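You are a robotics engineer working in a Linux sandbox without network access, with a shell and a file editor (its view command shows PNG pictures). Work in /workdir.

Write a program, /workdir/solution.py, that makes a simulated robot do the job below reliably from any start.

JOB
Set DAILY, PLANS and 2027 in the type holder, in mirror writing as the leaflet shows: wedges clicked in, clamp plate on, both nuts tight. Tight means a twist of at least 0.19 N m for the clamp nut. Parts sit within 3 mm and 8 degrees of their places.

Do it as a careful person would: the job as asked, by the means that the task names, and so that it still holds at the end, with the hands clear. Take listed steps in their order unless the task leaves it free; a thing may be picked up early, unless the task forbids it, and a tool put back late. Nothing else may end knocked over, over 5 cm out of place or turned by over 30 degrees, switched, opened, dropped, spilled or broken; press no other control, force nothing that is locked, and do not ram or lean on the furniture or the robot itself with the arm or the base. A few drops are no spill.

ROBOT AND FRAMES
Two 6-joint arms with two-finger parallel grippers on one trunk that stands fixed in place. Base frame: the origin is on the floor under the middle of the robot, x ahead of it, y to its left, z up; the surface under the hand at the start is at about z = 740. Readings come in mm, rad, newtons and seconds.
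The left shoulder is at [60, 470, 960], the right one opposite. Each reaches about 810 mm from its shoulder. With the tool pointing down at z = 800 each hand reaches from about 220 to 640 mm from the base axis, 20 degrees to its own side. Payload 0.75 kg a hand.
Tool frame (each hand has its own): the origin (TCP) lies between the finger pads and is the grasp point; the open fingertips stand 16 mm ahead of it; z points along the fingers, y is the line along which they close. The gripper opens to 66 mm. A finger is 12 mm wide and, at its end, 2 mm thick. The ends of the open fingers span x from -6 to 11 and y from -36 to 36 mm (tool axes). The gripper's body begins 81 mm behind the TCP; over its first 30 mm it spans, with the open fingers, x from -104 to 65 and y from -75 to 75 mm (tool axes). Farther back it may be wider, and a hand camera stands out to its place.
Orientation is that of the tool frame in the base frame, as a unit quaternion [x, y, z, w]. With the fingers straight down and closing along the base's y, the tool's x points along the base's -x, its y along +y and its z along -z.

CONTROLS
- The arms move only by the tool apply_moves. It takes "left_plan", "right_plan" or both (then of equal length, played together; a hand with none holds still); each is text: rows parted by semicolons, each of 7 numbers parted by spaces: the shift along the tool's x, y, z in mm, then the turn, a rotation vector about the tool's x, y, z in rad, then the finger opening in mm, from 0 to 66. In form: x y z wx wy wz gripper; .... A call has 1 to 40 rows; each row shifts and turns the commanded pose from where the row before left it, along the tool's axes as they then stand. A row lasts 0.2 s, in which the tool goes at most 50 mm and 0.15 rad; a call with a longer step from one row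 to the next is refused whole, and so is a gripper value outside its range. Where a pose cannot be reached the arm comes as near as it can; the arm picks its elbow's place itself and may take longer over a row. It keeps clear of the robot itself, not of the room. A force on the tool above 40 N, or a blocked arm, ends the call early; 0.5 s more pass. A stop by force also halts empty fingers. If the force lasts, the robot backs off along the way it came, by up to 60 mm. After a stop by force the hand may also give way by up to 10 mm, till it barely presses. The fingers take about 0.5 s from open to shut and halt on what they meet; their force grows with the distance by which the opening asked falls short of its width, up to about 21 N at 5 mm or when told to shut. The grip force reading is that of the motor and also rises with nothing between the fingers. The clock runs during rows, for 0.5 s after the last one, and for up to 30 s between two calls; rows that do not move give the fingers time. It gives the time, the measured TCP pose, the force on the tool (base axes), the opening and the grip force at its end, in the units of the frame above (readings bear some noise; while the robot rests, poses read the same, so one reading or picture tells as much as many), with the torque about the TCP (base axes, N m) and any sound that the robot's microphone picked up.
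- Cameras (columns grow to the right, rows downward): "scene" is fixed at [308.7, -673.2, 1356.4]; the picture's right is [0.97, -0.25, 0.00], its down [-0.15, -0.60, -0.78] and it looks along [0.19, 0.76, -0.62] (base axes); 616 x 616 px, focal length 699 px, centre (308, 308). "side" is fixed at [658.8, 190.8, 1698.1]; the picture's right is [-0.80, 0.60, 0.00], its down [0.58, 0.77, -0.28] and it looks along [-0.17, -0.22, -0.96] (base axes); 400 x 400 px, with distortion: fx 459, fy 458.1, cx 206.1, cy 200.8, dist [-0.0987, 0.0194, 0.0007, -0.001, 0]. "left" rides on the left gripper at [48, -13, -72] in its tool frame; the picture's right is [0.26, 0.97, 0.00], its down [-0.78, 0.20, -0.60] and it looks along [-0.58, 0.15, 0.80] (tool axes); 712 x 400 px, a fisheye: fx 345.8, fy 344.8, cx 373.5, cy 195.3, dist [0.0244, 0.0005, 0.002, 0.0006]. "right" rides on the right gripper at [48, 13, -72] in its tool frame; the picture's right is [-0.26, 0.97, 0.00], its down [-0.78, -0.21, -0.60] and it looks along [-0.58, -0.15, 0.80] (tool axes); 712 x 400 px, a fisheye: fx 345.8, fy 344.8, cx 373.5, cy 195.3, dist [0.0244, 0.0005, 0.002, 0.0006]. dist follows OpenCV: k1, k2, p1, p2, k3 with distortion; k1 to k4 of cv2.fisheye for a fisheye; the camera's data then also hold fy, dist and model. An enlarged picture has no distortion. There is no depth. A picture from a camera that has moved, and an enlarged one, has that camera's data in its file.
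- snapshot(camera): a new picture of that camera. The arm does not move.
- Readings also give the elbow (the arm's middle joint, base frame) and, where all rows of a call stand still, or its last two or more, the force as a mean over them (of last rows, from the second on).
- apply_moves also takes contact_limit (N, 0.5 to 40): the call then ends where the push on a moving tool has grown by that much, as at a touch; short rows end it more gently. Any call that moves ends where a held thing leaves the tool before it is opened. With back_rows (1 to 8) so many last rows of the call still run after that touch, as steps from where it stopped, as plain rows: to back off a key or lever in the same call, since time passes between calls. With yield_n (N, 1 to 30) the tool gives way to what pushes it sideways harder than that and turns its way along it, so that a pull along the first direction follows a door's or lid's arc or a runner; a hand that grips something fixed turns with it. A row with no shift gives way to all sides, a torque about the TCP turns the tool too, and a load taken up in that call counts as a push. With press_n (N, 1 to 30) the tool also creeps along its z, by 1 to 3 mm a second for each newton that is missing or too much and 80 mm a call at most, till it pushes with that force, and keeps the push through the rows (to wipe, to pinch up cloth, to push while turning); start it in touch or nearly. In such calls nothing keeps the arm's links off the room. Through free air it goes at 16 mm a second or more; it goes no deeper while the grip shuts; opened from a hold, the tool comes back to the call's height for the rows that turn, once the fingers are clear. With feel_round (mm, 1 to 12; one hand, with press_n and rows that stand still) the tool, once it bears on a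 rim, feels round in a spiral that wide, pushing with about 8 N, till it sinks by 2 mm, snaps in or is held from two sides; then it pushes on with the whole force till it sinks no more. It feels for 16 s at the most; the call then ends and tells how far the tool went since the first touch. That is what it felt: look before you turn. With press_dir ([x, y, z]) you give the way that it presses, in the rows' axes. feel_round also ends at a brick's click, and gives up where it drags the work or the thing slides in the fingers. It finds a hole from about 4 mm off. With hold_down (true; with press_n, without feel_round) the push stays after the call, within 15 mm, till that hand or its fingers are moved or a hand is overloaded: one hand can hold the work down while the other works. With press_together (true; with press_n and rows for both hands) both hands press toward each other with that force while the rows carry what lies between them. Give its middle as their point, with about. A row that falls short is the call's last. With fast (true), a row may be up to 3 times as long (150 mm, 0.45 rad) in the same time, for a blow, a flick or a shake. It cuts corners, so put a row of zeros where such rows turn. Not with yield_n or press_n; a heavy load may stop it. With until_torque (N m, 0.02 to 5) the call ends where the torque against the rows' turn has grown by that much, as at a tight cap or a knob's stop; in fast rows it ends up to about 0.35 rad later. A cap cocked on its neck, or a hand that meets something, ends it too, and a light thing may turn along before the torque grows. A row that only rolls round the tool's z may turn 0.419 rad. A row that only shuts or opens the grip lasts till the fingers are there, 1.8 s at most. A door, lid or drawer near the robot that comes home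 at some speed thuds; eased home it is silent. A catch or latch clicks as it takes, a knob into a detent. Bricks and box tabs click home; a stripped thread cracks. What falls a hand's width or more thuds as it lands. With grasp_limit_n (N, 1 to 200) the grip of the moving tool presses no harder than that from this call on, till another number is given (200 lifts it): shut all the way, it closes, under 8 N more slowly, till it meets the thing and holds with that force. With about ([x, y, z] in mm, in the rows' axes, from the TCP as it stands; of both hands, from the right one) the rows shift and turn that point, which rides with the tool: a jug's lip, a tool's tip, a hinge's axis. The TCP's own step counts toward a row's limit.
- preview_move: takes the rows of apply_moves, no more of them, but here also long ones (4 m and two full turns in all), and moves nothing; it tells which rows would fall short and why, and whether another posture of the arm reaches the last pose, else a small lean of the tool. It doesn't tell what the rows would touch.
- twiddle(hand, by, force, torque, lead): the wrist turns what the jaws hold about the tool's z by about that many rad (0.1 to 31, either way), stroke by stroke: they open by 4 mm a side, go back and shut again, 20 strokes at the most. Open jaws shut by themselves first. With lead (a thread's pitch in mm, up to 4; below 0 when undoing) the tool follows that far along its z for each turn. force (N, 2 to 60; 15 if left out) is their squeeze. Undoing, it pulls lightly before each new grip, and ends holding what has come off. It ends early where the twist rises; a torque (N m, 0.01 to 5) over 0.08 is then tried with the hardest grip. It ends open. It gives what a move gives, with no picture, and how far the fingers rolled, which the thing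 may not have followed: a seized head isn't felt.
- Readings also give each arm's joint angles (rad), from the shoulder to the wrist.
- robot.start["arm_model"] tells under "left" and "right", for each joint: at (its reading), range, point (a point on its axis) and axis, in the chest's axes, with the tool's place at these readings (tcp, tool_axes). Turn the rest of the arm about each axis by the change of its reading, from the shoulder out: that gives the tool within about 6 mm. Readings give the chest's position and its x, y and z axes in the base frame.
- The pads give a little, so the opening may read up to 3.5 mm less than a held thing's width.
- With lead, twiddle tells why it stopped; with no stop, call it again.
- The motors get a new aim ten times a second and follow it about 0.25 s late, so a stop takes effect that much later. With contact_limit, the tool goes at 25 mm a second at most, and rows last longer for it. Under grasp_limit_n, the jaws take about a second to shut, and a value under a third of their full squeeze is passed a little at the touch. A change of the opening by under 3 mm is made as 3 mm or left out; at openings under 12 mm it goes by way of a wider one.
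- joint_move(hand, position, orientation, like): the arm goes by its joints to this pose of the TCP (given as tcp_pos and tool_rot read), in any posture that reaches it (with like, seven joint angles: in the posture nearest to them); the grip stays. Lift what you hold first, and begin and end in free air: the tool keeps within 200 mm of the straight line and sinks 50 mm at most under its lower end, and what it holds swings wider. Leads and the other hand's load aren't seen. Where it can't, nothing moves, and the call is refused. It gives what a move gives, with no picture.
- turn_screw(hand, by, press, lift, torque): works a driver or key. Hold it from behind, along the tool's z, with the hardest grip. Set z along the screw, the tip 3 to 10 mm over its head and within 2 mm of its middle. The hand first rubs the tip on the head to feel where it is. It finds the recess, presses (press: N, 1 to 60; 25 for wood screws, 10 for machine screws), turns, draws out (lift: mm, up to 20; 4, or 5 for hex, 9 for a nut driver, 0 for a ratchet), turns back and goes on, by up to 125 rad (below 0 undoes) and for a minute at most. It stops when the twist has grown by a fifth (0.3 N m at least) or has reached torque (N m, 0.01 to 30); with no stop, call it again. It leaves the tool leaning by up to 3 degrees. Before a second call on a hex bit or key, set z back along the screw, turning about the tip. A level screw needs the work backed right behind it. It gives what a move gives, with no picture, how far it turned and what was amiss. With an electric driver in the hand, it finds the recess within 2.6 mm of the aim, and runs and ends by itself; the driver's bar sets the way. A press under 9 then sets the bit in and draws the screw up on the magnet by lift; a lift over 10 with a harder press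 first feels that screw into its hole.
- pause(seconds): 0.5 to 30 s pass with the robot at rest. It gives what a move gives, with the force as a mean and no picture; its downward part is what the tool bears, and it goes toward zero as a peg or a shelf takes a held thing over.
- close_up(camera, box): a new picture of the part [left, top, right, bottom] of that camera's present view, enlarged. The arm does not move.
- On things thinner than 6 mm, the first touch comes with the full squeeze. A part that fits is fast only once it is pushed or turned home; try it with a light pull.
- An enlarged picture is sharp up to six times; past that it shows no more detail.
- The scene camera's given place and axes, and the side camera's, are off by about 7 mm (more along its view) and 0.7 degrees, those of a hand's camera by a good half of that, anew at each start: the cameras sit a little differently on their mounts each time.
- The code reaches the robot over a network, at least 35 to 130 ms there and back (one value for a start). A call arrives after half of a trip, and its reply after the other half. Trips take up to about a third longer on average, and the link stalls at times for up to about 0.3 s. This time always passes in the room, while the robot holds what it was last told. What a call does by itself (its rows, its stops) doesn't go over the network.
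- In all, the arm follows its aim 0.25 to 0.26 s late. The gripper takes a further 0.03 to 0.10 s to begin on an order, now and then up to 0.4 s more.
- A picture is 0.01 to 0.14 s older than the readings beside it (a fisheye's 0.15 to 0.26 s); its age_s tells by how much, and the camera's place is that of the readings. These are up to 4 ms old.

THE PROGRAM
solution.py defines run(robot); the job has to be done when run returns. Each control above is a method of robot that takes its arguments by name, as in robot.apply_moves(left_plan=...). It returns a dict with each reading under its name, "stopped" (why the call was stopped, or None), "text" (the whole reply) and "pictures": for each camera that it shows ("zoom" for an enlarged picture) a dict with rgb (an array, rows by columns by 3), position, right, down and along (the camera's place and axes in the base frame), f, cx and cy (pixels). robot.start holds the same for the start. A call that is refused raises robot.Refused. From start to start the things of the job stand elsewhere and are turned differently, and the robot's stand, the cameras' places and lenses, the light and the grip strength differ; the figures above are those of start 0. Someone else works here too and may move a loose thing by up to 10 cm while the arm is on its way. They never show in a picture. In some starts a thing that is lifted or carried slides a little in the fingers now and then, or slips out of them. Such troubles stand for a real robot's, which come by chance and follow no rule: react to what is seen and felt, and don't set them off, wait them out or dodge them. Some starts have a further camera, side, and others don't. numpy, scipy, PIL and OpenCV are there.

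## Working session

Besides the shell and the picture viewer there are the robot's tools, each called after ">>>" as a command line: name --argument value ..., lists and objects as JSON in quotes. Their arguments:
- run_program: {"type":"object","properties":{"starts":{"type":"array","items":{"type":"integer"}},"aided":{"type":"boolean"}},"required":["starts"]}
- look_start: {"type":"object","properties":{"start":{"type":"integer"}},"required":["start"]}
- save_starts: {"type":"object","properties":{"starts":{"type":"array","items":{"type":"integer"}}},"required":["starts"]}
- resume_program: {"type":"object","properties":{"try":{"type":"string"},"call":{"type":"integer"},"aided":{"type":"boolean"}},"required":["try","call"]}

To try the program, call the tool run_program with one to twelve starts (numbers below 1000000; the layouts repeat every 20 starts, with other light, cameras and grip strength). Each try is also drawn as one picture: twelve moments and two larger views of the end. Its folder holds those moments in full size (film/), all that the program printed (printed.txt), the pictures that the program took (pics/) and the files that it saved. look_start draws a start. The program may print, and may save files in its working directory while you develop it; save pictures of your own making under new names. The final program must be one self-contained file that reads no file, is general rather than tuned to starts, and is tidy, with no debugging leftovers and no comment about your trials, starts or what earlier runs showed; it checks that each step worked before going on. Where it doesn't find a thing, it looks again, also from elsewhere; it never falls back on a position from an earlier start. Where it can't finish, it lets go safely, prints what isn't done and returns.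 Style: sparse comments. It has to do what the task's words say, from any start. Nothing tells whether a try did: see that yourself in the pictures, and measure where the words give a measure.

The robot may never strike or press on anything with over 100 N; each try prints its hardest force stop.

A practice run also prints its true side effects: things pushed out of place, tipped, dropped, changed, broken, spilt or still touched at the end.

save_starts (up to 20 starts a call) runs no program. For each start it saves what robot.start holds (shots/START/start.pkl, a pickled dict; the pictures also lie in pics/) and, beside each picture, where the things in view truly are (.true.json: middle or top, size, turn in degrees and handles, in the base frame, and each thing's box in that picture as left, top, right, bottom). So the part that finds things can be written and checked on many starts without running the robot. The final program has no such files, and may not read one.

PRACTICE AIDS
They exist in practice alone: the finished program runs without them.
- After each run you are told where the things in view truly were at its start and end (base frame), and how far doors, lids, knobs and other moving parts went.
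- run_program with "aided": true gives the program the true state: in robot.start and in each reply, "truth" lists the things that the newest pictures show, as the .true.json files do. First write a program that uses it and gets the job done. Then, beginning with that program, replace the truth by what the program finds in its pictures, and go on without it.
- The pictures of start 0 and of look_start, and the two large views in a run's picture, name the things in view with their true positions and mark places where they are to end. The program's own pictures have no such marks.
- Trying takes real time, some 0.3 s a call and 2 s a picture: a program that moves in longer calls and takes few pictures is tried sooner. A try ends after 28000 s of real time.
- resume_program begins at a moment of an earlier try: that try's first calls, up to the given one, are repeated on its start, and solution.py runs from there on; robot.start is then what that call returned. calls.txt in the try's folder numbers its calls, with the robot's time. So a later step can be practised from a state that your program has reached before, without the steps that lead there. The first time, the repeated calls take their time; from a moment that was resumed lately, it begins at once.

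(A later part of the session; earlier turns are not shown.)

```bash
cd /workdir && cat src/a_geom.py src/c_arm.py
```

```text
"""Sets DAILY / PLANS / 2027 in the type holder, wedges the rows, fits the clamp plate and tightens its nuts.

Everything is measured in the holder's frame (mm): origin on the mat under its middle, x toward the far
row, y toward the closed end of the channels, z up. The hand cameras tell each arm where it truly is.
"""
import cv2
import numpy as np
from numpy.lib.stride_tricks import sliding_window_view
from scipy import ndimage as ndi
from scipy.linalg import block_diag
from scipy.optimize import least_squares
from scipy.spatial.transform import Rotation

ROWS = ((45.0, 'DAILY'), (0.0, 'PLANS'), (-45.0, '2027'))
FLOOR, STOP, RAIL, BED, STUD_TOP = 12.0, 18.0, 20.0, 28.0, 41.0
CHANNEL, Y_END, Y_STOP = 13.2, 80.4, -43.6
HALF_SIZE = (68.6, 92.6)
STUDS = ((-44.0, -70.7), (44.0, -70.7))
TIP = 16.0
WORKSPACE = (470.0, 0.0, 749.0)

# Outlines of the mirrored type faces, in tenths of a millimetre.
GLYPHS = {
    'D': '-94 -81 93 -82 97 -76 97 -4 82 45 57 67 20 79 -28 77 -66 60 -84 41 -94 11 / -61 -36 -61 -3 -55 16 '
         '-41 30 -22 38 30 36 53 20 63 1 64 -38 60 -43 -55 -44',
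    'A': '-94 -81 92 -24 97 -17 97 21 -78 79 -92 80 -95 47 -50 34 -44 22 -45 -26 -53 -33 -95 -47 / -14 -17 -10'
         ' 23 42 9 56 1 -8 -21',
    'I': '-93 -24 -83 -25 93 -24 97 -20 97 16 93 20 -92 20',
    'L': '-95 70 -92 -72 96 -70 95 -29 -58 -28 -61 -23 -61 71',
    'Y': '-95 -17 -18 -21 84 -79 95 -80 96 -42 33 -11 22 1 96 42 97 77 90 79 -19 17 -93 17',
    'P': '-94 -77 -58 -81 96 -79 95 26 82 58 70 71 53 77 18 79 -8 66 -31 25 -29 -23 -32 -35 -95 -38 / 2 -36 1 '
         '5 6 25 20 36 42 39 52 35 63 21 65 -32 58 -36',
    'N': '-94 -80 92 -82 97 -77 97 -35 -11 24 -38 42 92 44 97 48 97 77 -92 79 -95 38 -90 28 31 -36 38 -43 32 '
         '-46 -92 -46',
    'S': '-81 -58 -55 -79 -45 -80 -40 -75 -35 -42 -48 -36 -56 -27 -64 -6 -64 16 -53 39 -35 41 -17 22 -4 -38 10'
         ' -61 29 -71 52 -72 76 -62 91 -40 97 -12 97 21 91 50 70 71 52 75 46 71 45 38 61 28 68 13 65 -20 56 '
         '-31 38 -30 27 -16 14 43 -4 72 -27 81 -51 81 -67 75 -86 53 -95 25 -91 -35',
    '2': '-94 -65 -68 -66 -48 -56 -19 -30 17 14 34 24 55 23 66 11 63 -15 40 -27 43 -62 52 -64 66 -59 89 -38 97'
         ' -15 97 17 90 41 67 61 24 61 4 50 -20 26 -29 10 -60 -16 -63 -13 -61 65 -93 65',
    '0': '-95 -13 -79 -46 -53 -61 -31 -66 36 -66 65 -57 85 -42 96 -17 95 22 75 49 46 60 -32 61 -72 47 -86 33 '
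         '-95 12 / -64 5 -56 15 -41 21 15 24 51 19 65 8 68 -2 64 -13 51 -24 -10 -29 -45 -25 -55 -20 -63 -11',
    '7': '-94 -38 -63 -39 -30 -30 16 -7 53 20 61 21 64 16 64 -65 92 -69 97 -65 97 63 67 65 28 40 -33 10 -55 4 '
         '-92 1',
    'E': '-92 -78 96 -77 97 70 64 70 62 -35 25 -36 21 -32 20 62 8 65 -14 61 -14 -32 -18 -36 -56 -36 -61 -30 '
         '-60 76 -91 79 -95 75',
    'K': '-94 -80 95 -81 96 -41 25 -43 19 -37 97 33 97 68 89 70 52 39 23 7 10 5 -9 24 -21 27 -25 35 -58 55 -87'
         ' 80 -96 79 -96 38 -10 -22 -11 -28 -27 -41 -92 -41 -96 -48',
}


class Failed(Exception):
    pass


def rotm(v):
    return Rotation.from_rotvec(np.asarray(v, float)).as_matrix()


def rotv(R):
    return Rotation.from_matrix(R).as_rotvec()


def pose(R, p):
    T = np.eye(4)
    T[:3, :3], T[:3, 3] = R, p
    return T


def shift(x=0.0, y=0.0, z=0.0):
    return pose(np.eye(3), [x, y, z])


def flat(x, y, z=0.0, yaw=0.0):
    return pose(rotm([0, 0, yaw]), [x, y, z])


def twist(d):
    return pose(rotm(d[3:]), d[:3])


def untwist(T):
    return np.r_[T[:3, 3], rotv(T[:3, :3])]


def inv(T):
    return pose(T[:3, :3].T, -T[:3, :3].T @ T[:3, 3])


def apply(T, X):
    return np.asarray(X, float) @ T[:3, :3].T + T[:3, 3]


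def yaw_of(T):
    return np.arctan2(T[1, 0] - T[0, 1], T[0, 0] + T[1, 1])


def heading_of(tool):
    return yaw_of(tool * [1, -1, -1, 1])


def wrap(angle, period=2 * np.pi):
    return (angle + period / 2) % period - period / 2


def spread(*sigmas):
    return np.diag(np.square(np.array(sigmas, float)))


def leaning(heading, lean):
    """Tool axes for fingers that lean from straight down toward a heading (degrees), camera on the upper side."""
    down = np.diag([1.0, -1.0, -1.0])
    return rotm([0, 0, np.radians(heading)]) @ rotm([0, -np.radians(lean), 0]) @ down


def tips_at(point, R):
    return pose(R, np.asarray(point, float) - TIP * R[:, 2])
JOINTS = [0, 1, 3, 4, 5, 6]
SUBSETS = [np.array([k >> j & 1 for j in range(6)], bool) for k in range(1, 64)]
SCATTER = np.array([1.5, 2.0, 4.0, 3.0, 3.0, 3.0]) * 1e-3
LEARNING = np.array([0.5, 0.6, 0.3, 0.25, 0.25, 0.2])
STIFFNESS = np.array([43, 265, 227, 10.4, 37, 10.4])
STRAIGHT_ELBOW = 0.197
LOCAL_ERROR = spread(1.5, 1.5, 1.5, 0.008, 0.008, 0.008)
MIDDLE = [173, 0, 573, 400]
FINGERTIPS = np.array([0, 0, TIP])


class Interrupted(Failed):
    pass


class Arm:
    """One arm: its kinematics, an estimate of where its hand truly is, and moves that allow for its friction."""

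    def __init__(self, robot, side):
        self.robot, self.side, self.sign = robot, side, 1 if side == 'right' else -1
        model, chest = robot.start['arm_model'][side], np.array(robot.start['chest position'])
        self.at, self.limits = np.array(model['at'])[JOINTS], np.array(model['range'])[JOINTS]
        self.points, self.axes = np.array(model['point'])[JOINTS] + chest, np.array(model['axis'])[JOINTS]
        self.axes /= np.linalg.norm(self.axes, axis=1, keepdims=True)
        self.home = pose(Rotation.from_matrix(np.transpose(model['tool_axes'])).as_matrix(), model['tcp'] + chest)
        self.snaps = 0
        self.read(robot.start)
        self.command, self.asked = self.chain(self.q), min(self.opening, 66)
        self.mount = inv(self.command) @ stated_pose(robot.start['pictures'][side])
        # How far a joint's command has to lead it when it rises and when it falls.
        self.rising, self.falling = np.array([[6, -7, -2, 6, 2, 5], [-6, -38, -20, -2, -3, -5]]) * 1e-3
        self.way = np.ones(6)
        # Joint offsets, the holder's place and yaw in the base frame, and a local error of the tool.
        self.state = np.r_[np.zeros(6), WORKSPACE, np.zeros(7)]
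        self.cov = block_diag(spread(0.008, 0.008, 0.012, 0.03, 0.025, 0.04), spread(10, 10, 4, 0.03), LOCAL_ERROR)
        self.last_look = self.command
        self.part, self.held, self.calibrated = None, None, False

    def read(self, reply):
        self.reply, self.opening = reply, reply[self.side + '_opening']
        self.snaps += 'snap' in reply.get('text', '').partition('heard')[2]
        q = np.array(reply[self.side + '_joint angles'])[JOINTS]
        T, J = self.chain(q, True)
        self.q = q + J[:3].T @ np.linalg.solve(J[:3] @ J[:3].T + 1e3 * np.eye(3), reply[self.side + '_tcp_pos'] - T[:3, 3])

    def chain(self, q, jacobian=False):
        T, axes, points = np.eye(4), [], []
        for axis, point, R in zip(self.axes, self.points, rotm(self.axes * (q - self.at)[:, None])):
            axes.append(T[:3, :3] @ axis)
            points.append(apply(T, point))
            T = T @ pose(R, point - R @ point)
        T = T @ self.home
        return (T, np.vstack([np.cross(axes, T[:3, 3] - points).T, np.transpose(axes)])) if jacobian else T

    def inverse(self, T, q):
        q, weight = np.array(q), np.array([1, 1, 1, 200, 200, 200.0])
        for _ in range(40):
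            now, J = self.chain(q, True)
            error, J = weight * np.r_[T[:3, 3] - now[:3, 3], rotv(T[:3, :3] @ now[:3, :3].T)], J * weight[:, None]
            if np.abs(error).max() < 0.005:
                break
            step = np.linalg.solve(J.T @ J + 4 * np.eye(6), J.T @ error)
            q += step * min(1, 0.3 / np.abs(step).max())
            q[2] = max(q[2], STRAIGHT_ELBOW + 0.02)
        return q

    def tool_at(self, q, state=None):
        state = self.state if state is None else state
        return inv(flat(*state[6:10])) @ self.chain(q + state[:6]) @ twist(state[10:])

    @property
    def tool(self):
        return self.tool_at(self.q)

    def solve(self, goal, near=None):
        T, offsets = flat(*self.state[6:10]) @ goal @ inv(twist(self.state[10:])), self.state[:6]
        if near is not None:
            return self.inverse(T, near + offsets) - offsets
        x, y = (T[:3, 3] - 200 * T[:3, 2] - self.points[0])[:2]
        waist, roll = self.axes[0, 2] * (np.arctan2(y, x) + np.array([0, np.pi - heading_of(T)]))
        q = self.inverse(T, [waist, 0.6, 1.2, 0, 1.2, roll]) - offsets
        return np.r_[q[:5], wrap(q[5])]

    def room(self, goal):
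        """How far the arm is from being stretched, from a joint's limit and from a straight wrist (rad)."""
        q = self.solve(goal)
        if np.abs(untwist(inv(goal) @ self.tool_at(q))).max() > 0.1:
            return -1.0
        limit = np.minimum(q - self.limits[:, 0], self.limits[:, 1] - q).min()
        return min(q[2] - STRAIGHT_ELBOW, 3 * limit + 0.25, q[4] + 0.2)

    def send(self, commands, **options):
        rows = []
        for T in commands:
            whole = untwist(inv(self.command) @ T)
            n = int(max(np.linalg.norm(whole[:3]) / 49, np.linalg.norm(whole[3:]) / 0.148)) + 1
            for k in range(n):
                row = np.round(untwist(inv(self.command) @ T) / (n - k), 5)
                self.command = self.command @ twist(row)
                rows.append(' '.join('%.5f' % v for v in row) + ' %.1f' % self.asked)
        for k in range(0, len(rows), 40):
            self.read(self.robot.apply_moves(**{self.side + '_plan': '; '.join(rows[k:k + 40])}, **options))
            if self.reply['stopped'] or 'out of reach' in self.reply['text']:
                self.command = self.chain(self.at_ease())
                raise Interrupted(self.reply['stopped'] or 'a pose was out of reach')

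    def load(self, q):
        """Sag and friction of the two joints at the shoulder grow with the hand's distance from it."""
        lever = np.linalg.norm((self.chain(q)[:3, 3] - self.points[0])[:2]) / 600
        return np.array([lever, lever, 1, 1, 1, 1])

    def at_ease(self):
        return self.q + (self.rising + self.falling) / 2 * self.load(self.q)

    def anchor(self):
        """Makes the commanded pose known exactly, by one absolute move on the spot."""
        q = self.at_ease()
        self.command = self.chain(q)
        orientation = Rotation.from_matrix(self.command[:3, :3]).as_quat()
        self.read(self.robot.joint_move(hand=self.side, position=self.command[:3, 3].tolist(),
                                        orientation=orientation.tolist(), like=np.insert(q, 2, 0).tolist()))

    def follow(self, path, still=0, push=None):
        """Plays joint angles as rows. Against something, push gives the joints' further leads at the end;
        in free air, what is left of the error corrects the usual leads."""
        if (np.abs(path - self.limits.mean(1)) > np.ptp(self.limits, axis=1) / 2).any():
            raise Failed('a pose is out of reach')
        band = (self.rising - self.falling) / 4
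        lead = (self.inverse(self.command, self.q) - self.q) / self.load(self.q)
        lead = np.clip(lead, self.falling + band, self.rising - band)
        commands, before, moved = [], self.q, np.zeros(6, bool)
        for k, q in enumerate(path, 1):
            moving = np.abs(q - before) > 2e-5
            self.way = np.where(moving, np.sign(q - before), self.way)
            lead = np.where(moving, np.where(self.way > 0, self.rising, self.falling), lead)
            commands.append(self.chain(q + lead * self.load(q) + (0 if push is None else push * k / len(path))))
            before, moved = q, moved | moving
        self.send(commands + commands[-1:] * still)
        if push is None:
            change = moved * np.clip(LEARNING * (path[-1] - self.q), -0.008, 0.008)
            self.rising = self.rising + change * (self.way > 0)
            self.falling = self.falling + change * (self.way < 0)
            crossed = np.maximum(self.falling + 0.003 - self.rising, 0)
            self.rising, self.falling = self.rising + crossed * (self.way < 0), self.falling - crossed * (self.way > 0)

    def line(self, q, goal, pace):
        """Joint angles that take the TCP along a straight line while the wrist's joints turn evenly."""
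        start, change = self.tool_at(q)[:3, 3], self.solve(goal) - q
        way = goal[:3, 3] - start
        n = int(max(np.linalg.norm(way) / pace, np.abs(change).max() / 0.1)) + 3
        shares = [s * s * (3 - 2 * s) for s in np.arange(1, n + 1) / n]
        return [self.solve(pose(self.tool_at(q + s * change)[:3, :3], start + s * way), q + s * change) for s in shares]

    def go(self, *goals, pace=22.0):
        path = [self.q]
        for goal in goals:
            path += self.line(path[-1], goal, pace)
        self.follow(path[1:], 1)

    def miss(self, goal, point, q=None):
        now = self.tool if q is None else self.tool_at(q)
        return np.r_[apply(goal, point) - apply(now, point), np.degrees(rotv(goal[:3, :3] @ now[:3, :3].T))]

    def leads_for(self, force, point):
        T, J = self.chain(self.q + self.state[:6], True)
        force = rotm([0, 0, self.state[9]]) @ force
        return J.T @ np.r_[force, np.cross(T[:3, :3] @ point, force)] / 1000 / STIFFNESS

    def step(self, goal, point, tolerance, force=None):
        """A short move by those joints that are worth moving; tolerance is in mm and degrees at the point.
        A move that is to touch something names the force (N) that the point adds."""
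        exact = self.solve(goal, self.q)
        J = np.stack([self.miss(goal, point, exact + 1e-3 * e) for e in np.eye(6)], 1) * 1e3 / np.c_[tolerance]
        options = []
        for subset in SUBSETS:
            q = self.q.copy()
            q[subset] = exact[subset] - np.linalg.lstsq(J[:, subset], J[:, ~subset] @ (q - exact)[~subset], None)[0]
            scatter = subset * SCATTER * np.where((q - self.q) * self.way < 0, 1.6, 1)
            options.append((np.square(J @ (q - exact)).sum() + np.square(J * scatter).sum(), q))
        change = min(options, key=lambda option: option[0])[1] - self.q
        n = int(np.clip(max(np.abs(change).max() / 0.016, np.linalg.norm(force or 0) / 4), 2, 7)) + 1
        self.follow([self.q + change * k / n for k in range(1, n + 1)], 0, force and self.leads_for(force, point))

    def settle(self, goal, point, tolerance, tries=5):
        for _ in range(tries):
            if (np.abs(self.miss(goal, point)) <= tolerance).all():
                break
            self.step(goal, point, tolerance)
        return np.abs(self.miss(goal, point) / tolerance).max()

    def grip(self, opening):
        self.asked = opening
        self.send([self.command] * 2)

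    def roll(self, angle, pace, opening=None, still=0, **options):
        """Rolls the hand about its own axis, after any change of the grip. True if the call was stopped."""
        n, before, changing = int(abs(angle) / pace) + 1, self.q[5], opening is not None
        self.asked = opening if changing else self.asked
        rows = ['0 0 0 0 0 %.5f %.1f' % (a, self.asked) for a in [0] * 2 * changing + [angle / n] * n + [0] * still]
        self.read(self.robot.apply_moves(**{self.side + '_plan': '; '.join(rows)}, **options))
        if self.reply['stopped']:
            angle = np.sign(angle) * abs(self.q[5] - before)
        self.command = self.command @ flat(0, 0, 0, angle)
        return bool(self.reply['stopped'])

    def lean_on(self, force):
        """Adds a force (N) at the fingertips to the command, against something that is fixed."""
        self.send([self.chain(self.inverse(self.command, self.q) + self.leads_for(force, FINGERTIPS))])

    @property
    def torque(self):
        """What the wrist's motor puts into a roll, its own friction included (N m)."""
        return -self.chain(self.q)[:3, 2] @ self.reply[self.side + '_moment']

    def look(self, box=None):
        reply = self.robot.close_up(camera=self.side, box=box) if box else self.robot.snapshot(camera=self.side)
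        picture, now = reply['pictures']['zoom' if box else self.side], self.chain(self.q)
        moved = untwist(inv(self.last_look) @ now)
        kept = np.exp(-0.03 - np.linalg.norm(moved[:3]) / 150 - np.linalg.norm(moved[3:]) / 0.6)
        scale = np.r_[np.ones(10), np.full(6, kept)]
        self.state, self.cov, self.last_look = self.state * scale, self.cov * np.outer(scale, scale), now
        self.cov[6:, 6:] += block_diag(spread(0.3, 0.3, 0, 0.002), (1 - kept ** 2) * LOCAL_ERROR)
        view = View(picture, self.tool @ self.mount)
        view.cover_fingers(self.tool, self.opening)
        return view

    def register(self, view, outlines):
        """Corrects the estimate of the hand's pose by outlines of known place; False if they don't fit the view."""
        steps = np.diag(np.sqrt(np.diag(self.cov))) * 0.01
        J = np.stack([untwist(self.tool @ inv(self.tool_at(self.q, self.state + s))) / s.sum() for s in steps], 1)
        expected = J @ self.cov @ J.T
        per_mm = view.picture['f'] / view.camera[2, 3]
        fits = [view.fit(outlines, np.eye(4), 4 * expected, int(per_mm * mm) + 2)
                for mm in ((4, 10) if np.trace(expected[:2, :2]) < 30 else (10, 18))]
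        T, cov, count, share = max(fits, key=lambda fit: fit[2])
        if count < 40 or share < 0.4:
            return False
        gain = self.cov @ J.T @ np.linalg.inv(expected + 6 * cov + spread(0.15, 0.15, 0.3, 0.006, 0.006, 0.002))
        self.state = self.state + gain @ untwist(T)
        self.cov = (np.eye(16) - gain @ J) @ self.cov
        view.camera = self.tool @ self.mount
        return True

    def calibrate(self, view):
        """Finds the camera's true place on the hand from the two fingertips against a bright ground."""
        self.mount = inv(self.chain(self.q)) @ stated_pose(view.picture)
        view.camera = self.tool @ self.mount
        tips = np.array([(6, side * (self.opening / 2 + 0.2), TIP) for side in (-1, 1)])
        found = [view.fingertip(self.tool @ shift(*tip), side) for side, tip in zip((-1, 1), tips)]
        fit = least_squares(lambda d: (view.pixels(tips - d, self.tool) - found).ravel(), np.zeros(3))
        if np.abs(fit.fun).max() > 5 or np.linalg.norm(fit.x) > 20:
            return False
        self.mount, self.calibrated = shift(*fit.x) @ self.mount, True
        view.camera = self.tool @ self.mount
        return True
```

```bash
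cd /workdir && sed -n 1,330p src/d_job.py
```

```text
TYPE = [KINDS[name] for name in GLYPHS]
FAMILIES = (TYPE, [KINDS['wedge']], [KINDS['nut']], [KINDS['plate']])
TRAVEL_HEIGHT = 92.0
FINE = np.array([0.8, 0.8, 1.2, 1.5, 1.0, 1.0])
FAIR = np.array([1.5, 1.5, 2.5, 2.0, 2.0, 2.0])
TOUCH = (0, 0, 0)
PLATE_PLACE = flat(0, -56.7, BED, -np.pi / 2)
NUT_SEAT = BED + 4
SEARCH = np.vstack([np.zeros((2, 2)), circle(0, 0, 1.2, 6), circle(0, 0, 2.3, 9)])
BACK_OF_MAT = 198.0
NEEDED = [name for _, text in ROWS for name in text] + ['wedge'] * 3 + ['plate'] + ['nut'] * 2


class Part:
    def __init__(self, kind, T):
        self.kind, self.pose, self.landmark = kind, T, None
        self.fitted, self.secured, self.turned = False, False, 0.0

    @property
    def xy(self):
        return self.pose[:2, 3]

    @property
    def on_holder(self):
        return (np.abs(self.xy) < HALF_SIZE).all()


def grasp(heading, lean, ahead, height, at=(0, 0)):
    """A tool pose in a part's frame, with the fingertips at a height and a little ahead of a point."""
    a = np.radians(heading)
    return tips_at([at[0] + ahead * np.cos(a), at[1] + ahead * np.sin(a), height], leaning(heading, lean))


def usual_grasp(kind, heading, lean):
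    ahead, height, at = {'wedge': (1.5, 9.5, (0, 0)), 'nut': (2, 4.5, (0, 0)), 'plate': (3.5, 9, KNOB)}.get(kind.name, (3, 18, (0, 0)))
    return grasp(heading, lean, ahead, height, at)


def gripped_width(kind, local):
    return 14.0 if kind.name == 'plate' else kind.size[np.abs(local[:2, 1]).argmax()]


def hand_points(opening):
    """Points on the fingers and on the front of the gripper's body, in the tool's frame."""
    edges = [((x, y, TIP), (far_x, far_y, -45)) for x, far_x in ((6, 22), (0, 0), (-6, -32)) for y, far_y in ((0, 0), (2, 25))]
    edges += [((x, 25, -45), (x, 62, -52)) for x in (-20, 0, 22)]
    finger = np.vstack([np.linspace(a, b, 9) for a, b in edges]) + [0, opening / 2, 0]
    body = raised(np.moveaxis(np.mgrid[-104:66:13, -75:76:15], 0, -1).reshape(-1, 2), -81.0)
    return np.vstack([finger, finger * [1, -1, 1], body])


class Job:
    def __init__(self, robot):
        self.robot = robot
        self.right, self.left = Arm(robot, 'right'), Arm(robot, 'left')
        self.parts, self.rows = [], [[] for _ in ROWS]

    def other(self, arm):
        return self.left if arm is self.right else self.right

    # Getting about and seeing

    def viewpoint(self, arm, x, y, z):
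        return tips_at([x, y, z], leaning(90 * arm.sign, 33))

    def travel(self, arm, goal):
        """Up, across and down to a pose of the tool."""
        now = arm.tool
        height = max(TRAVEL_HEIGHT, min(now[2, 3], goal[2, 3]))
        arm.go(*[shift(z=height - T[2, 3]) @ T for T in (now, goal) if T[2, 3] < height - 3], goal)

    def approach(self, arm, goal, opening):
        """As travel, but directly where the hand is close by already."""
        arm.asked = opening
        if np.linalg.norm((arm.tool - goal)[:2, 3]) < 30:
            arm.go(goal)
        else:
            self.travel(arm, goal)

    def park(self, arm):
        goal = self.viewpoint(arm, -70, -290 * arm.sign, 140)
        if np.linalg.norm(arm.tool[:3, 3] - goal[:3, 3]) > 40:
            self.travel(arm, goal)
            arm.anchor()

    def look(self, arm, box=None):
        view = arm.look(box)
        for part in self.parts:
            if part.fitted:
                view.cover(part.kind.corners(1.5), part.pose, FITTED)
        if arm.part:
            view.cover(arm.part.kind.corners(3), arm.tool @ arm.held, HELD)
        return view

    def register(self, arm, view):
        return arm.register(view, [HOLDER] + [part.landmark for part in self.parts if part.landmark])

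    def check(self, arm):
        """Takes the hand's pose from the holder, and that of what it holds from the same picture."""
        view = self.look(arm)
        known = self.register(arm, view)
        if arm.part:
            kind = arm.part.kind
            turn = 0.03 if kind.period > 1 else 0.001
            T, alike = view.locate(kind, arm.tool @ arm.held, spread(2, 2, 1.5, 0.03, 0.02, turn), 6)
            if alike < kind.enough:
                raise Failed('%s is not in the hand as it was taken' % kind.name)
            arm.held = inv(arm.tool) @ T
        if not known:
            raise Failed('the holder is not where it was')
        return view

    def take_bearings(self, arm):
        self.park(self.other(arm))
        arm.asked = 66
        if arm.calibrated:
            self.travel(arm, self.viewpoint(arm, 0, -15 * arm.sign, 110))
            if self.register(arm, self.look(arm)):
                return
        for x, y in ((-10, -30), (-40, 40), (-30, -110), (50, -80), (-100, 0)):
            arm.asked = 66
            self.travel(arm, self.viewpoint(arm, x, y * arm.sign, 170))
            found, before = arm.look().find_holder([x, y * arm.sign]), arm.state.copy()
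            if found is None:
                continue
            holder = flat(*arm.state[6:10]) @ found
            arm.state[6:10] = *holder[:3, 3], yaw_of(holder)
            arm.cov[6:10, 6:10] += spread(8, 8, 0, 0.03) * arm.calibrated
            arm.asked = 44
            for x in (0, 12, -12):
                arm.go(self.viewpoint(arm, x, -15 * arm.sign, 100))
                if arm.calibrated or arm.calibrate(arm.look([243, 20, 503, 280])):
                    if self.register(arm, self.look(arm)):
                        return
            arm.state = before
        raise Failed('the type holder was not found')

    def note(self, view, centre, half, base):
        """Lists the loose parts that a view shows on the mat or, given a base height, on the holder."""
        for family in FAMILIES:
            for kind, T, _ in view.detect(family, centre, half, base):
                part = Part(kind, flat(*T[:2, 3], T[2, 3] if base else 0, yaw_of(T)))
                near = [p for p in self.parts if np.linalg.norm(p.xy - part.xy) < (25 if p.fitted else 15)]
                known = any(p.fitted and p.kind is kind for p in near)
                if part.on_holder == bool(base) and T[0, 3] < BACK_OF_MAT and not known:
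                    self.parts = [p for p in self.parts if p.fitted or p not in near] + [part]

    def missing(self):
        names = [part.kind.name for part in self.parts]
        return [name for name in sorted(set(NEEDED)) if names.count(name) < NEEDED.count(name)]

    def survey(self, arm, spots):
        self.park(self.other(arm))
        arm.asked = 66
        for x, y in spots:
            self.travel(arm, self.viewpoint(arm, x, -y * arm.sign, 150))
            self.note(arm.look(MIDDLE), [x, -y * arm.sign], 150, 0.0 if y > 60 else FLOOR + 4)

    def take_stock(self):
        """Finds the holder and all loose parts afresh, looking farther afield for any that are missing."""
        self.parts = [part for part in self.parts if part.fitted]
        for arm in (self.left, self.right):
            self.take_bearings(arm)
            self.survey(arm, ((-12, 190), (-12, 285), (115, 215)))
        for spots in (((0, 30), (80, 90), (-100, 70)), ((-100, 210), (-90, 340), (20, 380), (115, 330))):
            for arm in (self.right, self.left):
                if self.missing():
                    self.survey(arm, spots)
        if self.missing():
            raise Failed('%s not found' % ', '.join(self.missing()))

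    def measure(self, view, part):
        """Where a fitted part lies, or None if it isn't seen at its place and height."""
        T, alike = view.locate(part.kind, part.pose, spread(2, 2, 0.01, 0.01, 0.01, 0.04), 8)
        rise = view.refine(part.kind, T, spread(2, 2, 4, 0.01, 0.01, 0.04))[0][2, 3] - T[2, 3]
        return T if alike > part.kind.enough and abs(rise) < 4.5 else None

    # Taking and letting go

    def clearance(self, tool, opening, ignore):
        """By how much the hand stays above the mat, the holder, the leaflet and the parts."""
        X = apply(tool, hand_points(opening))
        ground = np.maximum(0, 2.5 * (X[:, 0] - BACK_OF_MAT))
        boxes = [(p.pose, p.kind.size[:2] / 2, p.pose[2, 3] + max(p.kind.top, 16)) for p in self.parts if p is not ignore]
        boxes += [(flat(*(a + b)[:2] / 2), (b - a)[:2] / 2, b[2]) for a, b in HOLDER.bars]
        for T, half, top in boxes + [(flat(*stud), np.array([3, 3]), STUD_TOP) for stud in STUDS]:
            ground = np.maximum(ground, top * (np.abs(apply(inv(T), X)[:, :2]) < half + 2).all(1))
        return (X[:, 2] - ground).min()

    def opening_for(self, arm, part, T, local):
        """The widest useful opening with which a grasp of the part at T is reached without touching anything."""
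        width = gripped_width(part.kind, local)
        if arm.room(T @ local) > 0.42:
            return next((width + gap for gap in (21, 15, 10) if self.clearance(T @ local, width + gap, part) > 0.5), None)

    def fetch(self, name, options):
        """Chooses a loose part and the first arm and grasp that reach it; if none does, it is moved to a better place."""
        parts = sorted((p for p in self.parts if p.kind.name == name and not p.fitted), key=lambda p: p.xy[1])
        parts = [p for p in parts if p.on_holder] or parts
        for _ in range(4):
            for part in parts:
                part.pose = flat(*part.pose[:3, 3], wrap(yaw_of(part.pose), part.kind.period))
                for arm, local in options(part):
                    if self.opening_for(arm, part, part.pose, local):
                        return arm, part, local
            self.relocate(parts[0])
        raise Failed('%s lies where it cannot be taken' % name)

    def free_place(self, arm, part, held):
        """A clear spot on the mat where the arm can put the part down, as nearly square to the holder as may be."""
        spots = [(x, -y * arm.sign) for x in range(-45, 125, 15) for y in range(145, 335, 15)]
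        spots.sort(key=lambda xy: np.linalg.norm(np.subtract(xy, [0, -220 * arm.sign])))
        reach = np.linalg.norm(part.kind.size[:2]) / 2
        for gap in (20, 10):
            clear = [xy for xy in spots if all(
                np.linalg.norm(np.maximum(np.abs(apply(inv(p.pose), [*xy, 0])[:2]) - p.kind.size[:2] / 2, 0)) > reach + gap
                for p in self.parts if p is not part) and abs(xy[1]) > HALF_SIZE[1] + reach + gap]
            for yaw in np.radians(sorted(range(-180, 180, 30), key=abs)):
                for T in (flat(*xy, 0, yaw) for xy in clear[::max(1, len(clear) // 12)]):
                    if self.opening_for(arm, part, T, inv(held)):
                        return T

    def put_down(self, arm):
        part = arm.part
        T = self.free_place(arm, part, arm.held)
        if T is None:
            raise Failed('there is no place to put %s down' % part.kind.name)
        goal = T @ inv(arm.held)
        self.travel(arm, shift(z=36) @ goal)
        arm.settle(shift(z=14) @ goal, FINGERTIPS, FAIR, 2)
        for z in (4, -1):
            arm.step(shift(z=z) @ goal, FINGERTIPS, FAIR, TOUCH)
        self.release(arm, T, arm.opening + 12, 40)
        part.fitted = False

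    def relocate(self, part):
        options = []
        for arm in (self.right, self.left):
            for local in (usual_grasp(part.kind, heading, lean) for heading in (0, 90, 180, 270) for lean in (28, 14, 0)):
                if self.opening_for(arm, part, part.pose, local):
                    T = self.free_place(arm, part, inv(local))
                    if T is not None:
                        turn = abs(wrap(yaw_of(T), part.kind.period))
                        options.append((turn - 0.2 * min(arm.room(part.pose @ local), 1), len(options), arm, local))
        if not options:
            raise Failed('%s is out of reach' % part.kind.name)
        arm, local = min(options)[2:]
        self.pick(arm, part, local)
        self.put_down(arm)

    def free_hands(self):
        for arm in (self.right, self.left):
            if arm.opening < 5:
                arm.part = None
            if arm.tool[2, 3] < TRAVEL_HEIGHT - 10:
                if not arm.part and 5 < arm.opening < 32:
                    arm.grip(arm.opening + 10)
                arm.go(shift(z=TRAVEL_HEIGHT - arm.tool[2, 3]) @ arm.tool, pace=10)
            arm.anchor()
            if arm.part:
                self.put_down(arm)

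    def recover(self):
        self.free_hands()
        self.rows = [[part for part in row if part.fitted] for row in self.rows]
        self.take_stock()

    def pick(self, arm, part, local):
        kind, width = part.kind, gripped_width(part.kind, local)
        self.park(self.other(arm))
        arm.asked = 36 if part.fitted else self.opening_for(arm, part, part.pose, local)
        self.travel(arm, shift(z=max(32, 50 - apply(local, FINGERTIPS)[2])) @ part.pose @ local)
        view = self.check(arm) if part.fitted else self.look(arm)
        turn = 0.05 if kind.period > 1 else 0.001
        T, alike = view.locate(kind, part.pose, spread(3, 3, 5, 0.01, 0.01, turn), 8 if part.fitted else 20)
        if alike < (kind.enough if part.fitted else kind.plain):
            raise Failed('%s is not where it was' % kind.name)
        part.pose = flat(*T[:2, 3], FLOOR if part.fitted else T[2, 3], yaw_of(T))
        goal = part.pose @ local
        arm.settle(shift(z=20) @ goal, FINGERTIPS, FAIR * 1.3, 3)
        arm.step(shift(z=3) @ goal, FINGERTIPS, FAIR)
        arm.settle(goal, FINGERTIPS, np.array([1.4, 1.4, 1.5 if kind in TYPE else 1.2, 2, 2, 2]), 4)
        held = inv(arm.tool) @ part.pose
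        arm.grip(0)
        if not width - 4.5 < arm.opening < width + 1.5:
            raise Failed('no grip on %s' % kind.name)
        if kind.name not in ('nut', 'plate'):
            axis = np.abs(held[1, :2]).argmax()
            across = held[:3, axis] * np.sign(held[1, axis])
            held[:3, :3] = rotm(np.cross(across, [0, 1, 0])) @ held[:3, :3]
        middle = apply(held, [*(KNOB if kind.name == 'plate' else (0, 0)), apply(local, FINGERTIPS)[2]])
        arm.part, arm.held, part.fitted, part.landmark = part, shift(y=-middle[1]) @ held, False, None

    def release(self, arm, T, opening, rise=35):
        part = arm.part
        arm.grip(opening)
        arm.part, part.pose, part.fitted = None, T, True
        arm.go(shift(z=rise) @ arm.tool, pace=10)

    # The channels

    def lower_into_channel(self, arm, x, y, nudge=0.0):
        """Dips one edge of the held part into the channel, brings it to the rail and levels the part there.
        With a nudge, the part comes down that far short of y and first finds what stands ahead of it."""
        def tilted(dx, dy, z):
            return shift(x - CHANNEL + dx, y + dy, z) @ twist([0, 0, 0, 0, -0.12, 0]) @ shift(x=12.5) @ inv(arm.held)

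        def edge():
            return apply(arm.held, [-12.5, 0, 0])
        self.travel(arm, tilted(3.5, -nudge, 56))
        self.check(arm)
        arm.settle(tilted(3.5, -nudge, 49), edge(), FAIR * [1.3, 1.3, 2, 1, 1, 1], 3)
        ahead, force = (1.0, (0, 0.5, 0)) if nudge else (0, TOUCH)
        for _ in range(3):
            arm.settle(tilted(3.5, -nudge, 27), edge(), FAIR, 2)
            self.check(arm)
            arm.settle(tilted(3.5, -nudge, 23.5), edge(), FINE * [1.5, 2, 1.4, 1.5, 1.5, 1.2], 4)
            if nudge:
                arm.step(tilted(3.5, ahead, 23.5), edge(), FAIR, force)
            arm.step(tilted(3, ahead, 16.5), edge(), FAIR, force)
            arm.step(tilted(-1, ahead, 16), edge(), FAIR, force)
            arm.step(flat(x - 1.5, y + ahead, FLOOR) @ inv(arm.held), edge(), FINE, (*force[:2], -2))
            if (arm.tool @ arm.held)[2, 3] < FLOOR + 4.5:
                return
            arm.step(shift(z=8) @ arm.tool, edge(), FAIR, TOUCH)
        raise Failed('%s did not go into its channel' % arm.part.kind.name)

    def place_of(self, index, k):
        widths = [KINDS[name].size[1] for name in ROWS[index][1][::-1]]
        return Y_END - sum(widths[:k]) - widths[k] / 2
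```

```bash
cd /workdir && sed -n 331,630p src/d_job.py; cat dev/e7.py
```

```text
    def slide(self, arm, index):
        """Pushes the held block, the last of its row, toward the closed end as far as the arm reaches; lets it go."""
        x, row, bottom = ROWS[index][0], self.rows[index], arm.held[:3, 3]

        def at(y):
            return flat(x, y, FLOOR - 1) @ inv(arm.held)

        def now():
            return (arm.tool @ arm.held)[1, 3]
        home = self.place_of(index, len(row) - 1)
        goal = next((y for y in np.arange(home, now(), -1.0) if arm.room(at(y)) > 0.4), now())
        for _ in range(8):
            if now() > goal - 4:
                break
            arm.step(at(min(now() + 14, goal)), bottom, FAIR, (0, 0.5, -1))
        for _ in range(3 if goal == home else 0):
            arm.step(at(home + 1.5), bottom, FAIR, (0, 1.8, -1))
            if now() > home - 0.8:
                break
        self.check(arm)
        T = arm.tool @ arm.held
        if T[2, 3] > FLOOR + 6 or abs(T[0, 3] - x) > 2.5:
            raise Failed('%s came out of its channel' % arm.part.kind.name)
        self.release(arm, flat(x, T[1, 3], FLOOR), 34)
        for k in range(len(row) - 2, -1, -1):
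            packed = row[k + 1].xy[1] + (row[k].kind.size[1] + row[k + 1].kind.size[1]) / 2
            row[k].pose = flat(x, min(max(row[k].xy[1], packed), self.place_of(index, k)), FLOOR)

    def close_row(self, index):
        """Takes the last block again where it stands, and slides the row shut with it."""
        part, x = self.rows[index][-1], ROWS[index][0]
        ends = part.pose, flat(x, self.place_of(index, len(self.rows[index]) - 1), FLOOR)
        options = [(arm, grasp(90 * arm.sign, 35, 3, 18)) for arm in (self.left, self.right)]
        arm, local = max(options, key=lambda o: (min(o[0].room(ends[0] @ o[1]), 0.4), o[0].room(ends[1] @ o[1])))
        self.pick(arm, part, local)
        self.slide(arm, index)

    def slot(self, arm, index, kind, local):
        row, x, half = self.rows[index], ROWS[index][0], kind.size[1] / 2
        top = row[-1].xy[1] - row[-1].kind.size[1] / 2 - (6 if arm is self.right else 9) if row else Y_END - 7
        return next((y for y in np.arange(top - half, Y_STOP + half + 5, -1.0) if arm.room(flat(x, y, FLOOR) @ local) > 0.44), None)

    def set_type(self, index, name):
        def options(part):
            arms = (self.right, self.left) if part.xy[1] < 0 else (self.left, self.right)
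            return [(arm, usual_grasp(part.kind, 90 * arm.sign, 33)) for arm in arms]
        arm, part, local = self.fetch(name, options)
        if self.slot(arm, index, part.kind, local) is None:
            self.close_row(index)
        y = self.slot(arm, index, part.kind, local)
        if y is None:
            raise Failed('there is no room for %s' % name)
        self.pick(arm, part, local)
        self.lower_into_channel(arm, ROWS[index][0], y)
        self.rows[index].append(part)
        self.slide(arm, index)
        return arm

    def finish_row(self, arm, index):
        """Checks that every block of a row stands in its place, and makes the row a landmark."""
        x, row = ROWS[index][0], self.rows[index]
        for _ in range(3):
            arm.asked = 66
            self.travel(arm, self.viewpoint(arm, min(x, 30), 10, 115))
            view = self.check(arm)
            poses = [self.measure(view, part) for part in row]
            if any(T is None for T in poses):
                raise Failed('a block of %s is not in its place' % ROWS[index][1])
            for part, T in zip(row, poses):
                part.pose = flat(*T[:2, 3], FLOOR, yaw_of(T))
            if row[-1].xy[1] > self.place_of(index, len(row) - 1) - 1.2:
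                for part in row:
                    part.landmark = Edges(apply(part.pose, part.kind.segments), 2.5, 'light', FITTED)
                return
            self.close_row(index)
            self.park(self.other(arm))
        raise Failed('%s could not be pushed together' % ROWS[index][1])

    def set_wedge(self, index, part=None):
        """Lowers a loose wedge into a row, or lifts the given one out and lowers it again."""
        arm, last, local = self.right, self.rows[index][-1], usual_grasp(KINDS['wedge'], 90, 30)
        x, y = ROWS[index][0], last.xy[1] - last.kind.size[1] / 2 - 11
        part = part or self.fetch('wedge', lambda _: [(arm, local)])[1]
        self.pick(arm, part, local)
        snaps = arm.snaps
        self.lower_into_channel(arm, x, y, 3.5)
        self.release(arm, flat(x, y - 0.5, FLOOR), 34, 30)
        part.secured = arm.snaps > snaps
        return part

    def press_wedge(self, part):
        """Presses with the corner of the shut fingers, harder and harder, until the wedge is heard to snap in."""
        arm, R, corner = self.right, leaning(62, 25), FINGERTIPS + [-6, 0, 0]

        def at(z):
            return pose(R, np.r_[part.xy - [1, 2.5], z] - R @ corner)
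        self.park(self.left)
        self.approach(arm, at(58), 0)
        self.check(arm)
        arm.settle(at(49), corner, FAIR, 2)
        arm.settle(at(37), corner, FAIR * [1, 1, 1, 1.5, 1.5, 2], 3)
        snaps = arm.snaps
        try:
            for force in (3, 10, 16, 22, 28):
                arm.step(at(BED - 1), corner, FAIR, (0, 0, -force))
                if arm.snaps > snaps or apply(arm.tool, corner)[2] > BED + 6:
                    break
        finally:
            part.secured = arm.snaps > snaps
        arm.go(at(62), pace=10)

    def wedge_row(self, index):
        wedge = self.placed('wedge', ROWS[index][0]) or self.set_wedge(index)
        for attempt in range(4):
            if attempt == 2 and not wedge.secured:
                self.set_wedge(index, wedge)
            if not wedge.secured:
                self.press_wedge(wedge)
        if not wedge.secured:
            raise Failed('the wedge of %s did not click in' % ROWS[index][1])

    # The clamp

    def set_plate(self):
        def options(part):
            def merit(local):
                ends = part.pose @ local, PLATE_PLACE @ local
                return min(self.left.room(T) for T in ends) - 0.3 * (np.ptp([self.left.solve(T)[5] for T in ends]) > np.pi)
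            grasps = sorted((usual_grasp(part.kind, h, 28) for h in range(-20, 110, 3)), key=merit, reverse=True)
            return [(self.left, local) for local in grasps if self.left.room(PLATE_PLACE @ local) > 0.4]
        arm, part, local = self.fetch('plate', options)
        self.pick(arm, part, local)

        def at(z, aside=(0, 0)):
            return shift(*aside, z - BED) @ PLATE_PLACE @ inv(arm.held)

        def between_holes():
            return apply(arm.held, [14, 0, 0])
        arm.go(shift(z=70) @ arm.tool, at(75), at(60))
        self.check(arm)
        arm.settle(at(47), between_holes(), FAIR, 2)
        for aside in SEARCH[:8] * 1.3:
            self.check(arm)
            arm.settle(at(43.5, aside), between_holes(), np.array([0.7, 0.7, 1.5, 1.2, 1.2, 0.6]))
            for z in (37, 30, BED):
                arm.step(at(z, aside), between_holes(), FINE, TOUCH)
            if (arm.tool @ arm.held)[2, 3] < BED + 6:
                break
            arm.step(at(47), between_holes(), FAIR, TOUCH)
        else:
            raise Failed('the plate did not go over the studs')
        self.release(arm, PLATE_PLACE, 30, 50)
        return part

    def check_plate(self, part):
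        arm = self.right
        self.park(self.left)
        self.approach(arm, self.viewpoint(arm, 0, -55, 95), 66)
        T = self.measure(self.check(arm), part)
        if T is None or np.linalg.norm(T[:2, 3] - PLATE_PLACE[:2, 3]) > 3:
            part.fitted = False
            raise Failed('the plate does not lie in its place')
        part.pose = shift(*np.clip(T[:2, 3] - PLATE_PLACE[:2, 3], -0.7, 0.7)) @ PLATE_PLACE
        part.landmark = Edges(apply(part.pose, part.kind.segments[:4]), 4, 'green', FITTED)

    def start_nut(self, stud):
        """Feels the stud's top with the nut's rim, then seeks the spot where the nut sinks below that height."""
        def options(part):
            return [(self.right, usual_grasp(part.kind, heading, 24)) for heading in (58, 40, 75, 20, 95, 0)]
        arm, part, local = self.fetch('nut', options)
        self.pick(arm, part, local)
        arm.held = arm.held @ flat(0, 0, 0, heading_of(inv(arm.held)) - np.radians(58))

        def at(z, aside=(0, 0)):
            return flat(*np.add(stud, aside), z) @ inv(arm.held)

        def sink(aside, tolerance):
            bottom = arm.held[:3, 3]
            arm.settle(at(top + 2.2, aside), bottom, np.array([tolerance, tolerance, 1.2, 1.5, 1.5, 3]))
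            for depth in (2, 5):
                arm.step(at(top - depth, aside), bottom, FINE * [0.6, 0.6, 1, 1, 1.5, 3], TOUCH)
            return (arm.tool @ arm.held)[2, 3]
        top = STUD_TOP + 1
        self.travel(arm, at(60))
        self.check(arm)
        arm.settle(at(48, (0, -6)), arm.held[:3, 3], FAIR, 2)
        self.check(arm)
        top = sink((0, -6), 1.5)
        for aside in SEARCH if abs(top - STUD_TOP) < 3.5 else ():
            arm.step(shift(z=top + 4 - (arm.tool @ arm.held)[2, 3]) @ arm.tool, arm.held[:3, 3], FAIR, TOUCH)
            if sink(aside, 0.5) < top - 1.7:
                self.check(arm)
                T = arm.tool @ arm.held
                if np.linalg.norm(T[:2, 3] - stud) < 3:
                    self.release(arm, flat(*T[:2, 3], STUD_TOP - 3), 36, 30)
                    return part
        raise Failed('the nut did not go onto its stud')

    def tighten(self, part):
        """Runs a nut down by rolling the wrist. Where the hand has to lean, it does so along the line of the grip."""
        arm, stroke = self.right, 2.4
        x, y = (apply(flat(*arm.state[6:10]), part.pose[:3, 3]) - arm.points[0])[:2]
        for lean in range(15):
            R = leaning(np.degrees(np.arctan2(y, x) - arm.state[9]), lean) @ rotm([0, 0, np.pi / 2 - stroke / 2])
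            if arm.room(tips_at(part.pose[:3, 3], R)) > 0.5:
                break
        goal = tips_at([*part.xy, NUT_SEAT + 4], R)
        self.park(self.left)
        self.approach(arm, shift(z=35) @ goal, 36)
        arm.go(shift(z=24) @ goal)
        self.check(arm)
        arm.settle(shift(z=18) @ goal, FINGERTIPS, FAIR * [1.3, 1.3, 1.6, 1, 1, 2], 4)
        say('LEAN', lean)
        idle = []
        for k in range(26):
            play = max(0, 2 - part.turned / 12)
            arm.settle(shift(z=1.5 * play) @ goal, FINGERTIPS, np.array([1.8, 1.8, 2 + 0.4 * play, 2, 2, 8]), 10)
            arm.grip(0)
            if not 19 < arm.opening < 26:
                raise Failed('no grip on a nut')
            if part.turned < 4:
                arm.lean_on((0, 0, -7))
            before = arm.q[5]
            stopped = arm.roll(stroke, 0.2, until_torque=0.12)
            part.turned += arm.q[5] - before
            if stopped:
                break
            idle.append(arm.torque)
            if part.turned < 6:
                arm.lean_on((0, 0, 7))
            arm.roll(-stroke, 0.4, 34)
        else:
            raise Failed('a nut did not run down')
        say('IDLE', np.round(np.array(idle) * 100), part.turned)
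        for way, target in ((1, 0.42), (-1, 0.5), (1, 0.42)):
            q, out = arm.q[5], []
            while abs(arm.q[5] - q) < (0.7 if way > 0 else 0.3) and way * arm.torque < target:
                arm.roll(way * np.clip((target - way * arm.torque) / 10, 0.012, 0.03), 0.012, still=4)
                out.append('%.0f:%.0f:%.1f' % (1e3 * (arm.q[5] - q), 100 * arm.torque, arm.opening))
            say('CURVE', way, ' '.join(out))
        arm.grip(36)
        arm.anchor()
        part.pose, part.secured = flat(*part.xy, NUT_SEAT), True
        arm.go(shift(z=40) @ arm.tool, pace=10)
        self.travel(arm, self.viewpoint(arm, -part.xy[0] * 0.8, -75, 85))
        say('SEATED', self.measure(self.check(arm), part))

    def set_row(self, index):
        arm = self.right
        for name in ROWS[index][1][::-1][len(self.rows[index]):]:
            arm = self.set_type(index, name)
        if not self.rows[index][-1].landmark:
            self.finish_row(arm, index)

    def placed(self, name, x):
        return next((p for p in self.parts if p.fitted and p.kind.name == name and abs(p.xy[0] - x) < 15), None)

    def proceed(self):
        for index in range(3):
            self.set_row(index)
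        for index in range(3):
            self.wedge_row(index)
        plate = self.placed('plate', 0) or self.set_plate()
        if not plate.landmark:
            self.check_plate(plate)
        for stud in STUDS:
            nut = self.placed('nut', stud[0]) or self.start_nut(stud)
            if not nut.secured:
                self.tighten(nut)
        self.park(self.right)

    def give_up(self):
        for action in (self.free_hands, lambda: self.park(self.right), lambda: self.park(self.left)):
            try:
                action()
            except (Failed, self.robot.Refused) as trouble:
                print('Trouble:', trouble)
        done = [part.kind.name for part in self.parts if part.secured or part.landmark]
        steps = [('setting ' + text, len(row) == len(text) and row[-1].landmark) for row, (_, text) in zip(self.rows, ROWS)]
        steps += [('clicking the wedges in', done.count('wedge') == 3), ('putting the plate on', 'plate' in done),
                  ('tightening the nuts', done.count('nut') == 2)]
        print('Not done:', ', '.join(name for name, finished in steps if not finished) or 'clearing the hands')

    def work(self, fresh=True):
        setbacks, best = 0, 0
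        while setbacks < 3:
            try:
                if fresh:
                    self.recover()
                return self.proceed()
            except (Failed, self.robot.Refused) as trouble:
                print('Trouble:', trouble)
                progress = sum(part.fitted for part in self.parts)
                setbacks, best, fresh = 1 if progress > best else setbacks + 1, max(best, progress), True
        self.give_up()


def run(robot):
    Job(robot).work()
def experiment(job):
    job.recover()
    plate = job.set_plate(); job.check_plate(plate)
    part = job.start_nut(STUDS[0]); arm = job.right; stroke = 2.4
    x, y = (apply(flat(*arm.state[6:10]), part.pose[:3, 3]) - arm.points[0])[:2]
    R = leaning(np.degrees(np.arctan2(y, x) - arm.state[9]), 0) @ rotm([0, 0, np.pi / 2 - stroke / 2])
    goal = tips_at([*part.xy, NUT_SEAT + 4], R)
    job.approach(arm, shift(z=35) @ goal, 36); arm.go(shift(z=24) @ goal); job.check(arm)
    arm.settle(shift(z=18) @ goal, FINGERTIPS, FAIR, 4)
    tol = np.array([1.3, 1.3, 1.8, 2, 2, 3])
    def pic(tag):
        v = View(PIC, arm.tool @ arm.mount); u = v.pixels([[*part.xy, 42]])[0]
        arm.look([int(u[0] - 75), int(u[1] - 75), int(u[0] + 75), int(u[1] + 75)])
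        say('PIC', tag, 'q %.3f M %.2f open %.1f' % (arm.q[5], arm.torque, arm.opening), apply(arm.tool, FINGERTIPS), (arm.reply['stopped'] or '')[:45])
    PIC = arm.look().picture
    for k in range(15):
        arm.settle(goal, FINGERTIPS, tol, 8); arm.grip(0); arm.roll(stroke, 0.2); arm.roll(-stroke, 0.4, 34)
    job.placed('nut', 0); job.release.__name__
    arm.settle(goal, FINGERTIPS, tol, 8); arm.grip(0); arm.roll(1.6, 0.2); pic('1.6')
    n = 0
    for k in range(16):
        arm.roll(0.08, 0.04); pic('step')
        n += arm.torque > 0.2
        if n >= 3: break
    def regrip(a):
        arm.grip(36); arm.anchor(); arm.settle(goal @ flat(0, 0, 0, a), FINGERTIPS, tol, 8); pic('open'); arm.grip(0)
    for pace in (0.02, 0.05, 0.1, 0.3):
        regrip(1.0); arm.roll(0.299, pace); pic('brisk %.2f' % pace)
    for thr in (0.19, 0.24):
        regrip(1.0); arm.roll(0.3, 0.01, until_torque=thr); pic('fwd %.2f' % thr)
    regrip(1.0); arm.roll(-0.299, 0.1); pic('reverse')
    regrip(1.0); arm.roll(-0.299, 0.1); pic('reverse')
    regrip(1.0); arm.read(job.robot.twiddle(hand='right', by=1.2, force=30, torque=0.25)); say(arm.reply['text'][:300]); arm.asked = 36; arm.anchor()
    regrip(1.0); arm.roll(0.299, 0.1); pic('brisk')
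    regrip(1.0); arm.grip(36)
    arm.go(shift(z=40) @ arm.tool, pace=10)
```

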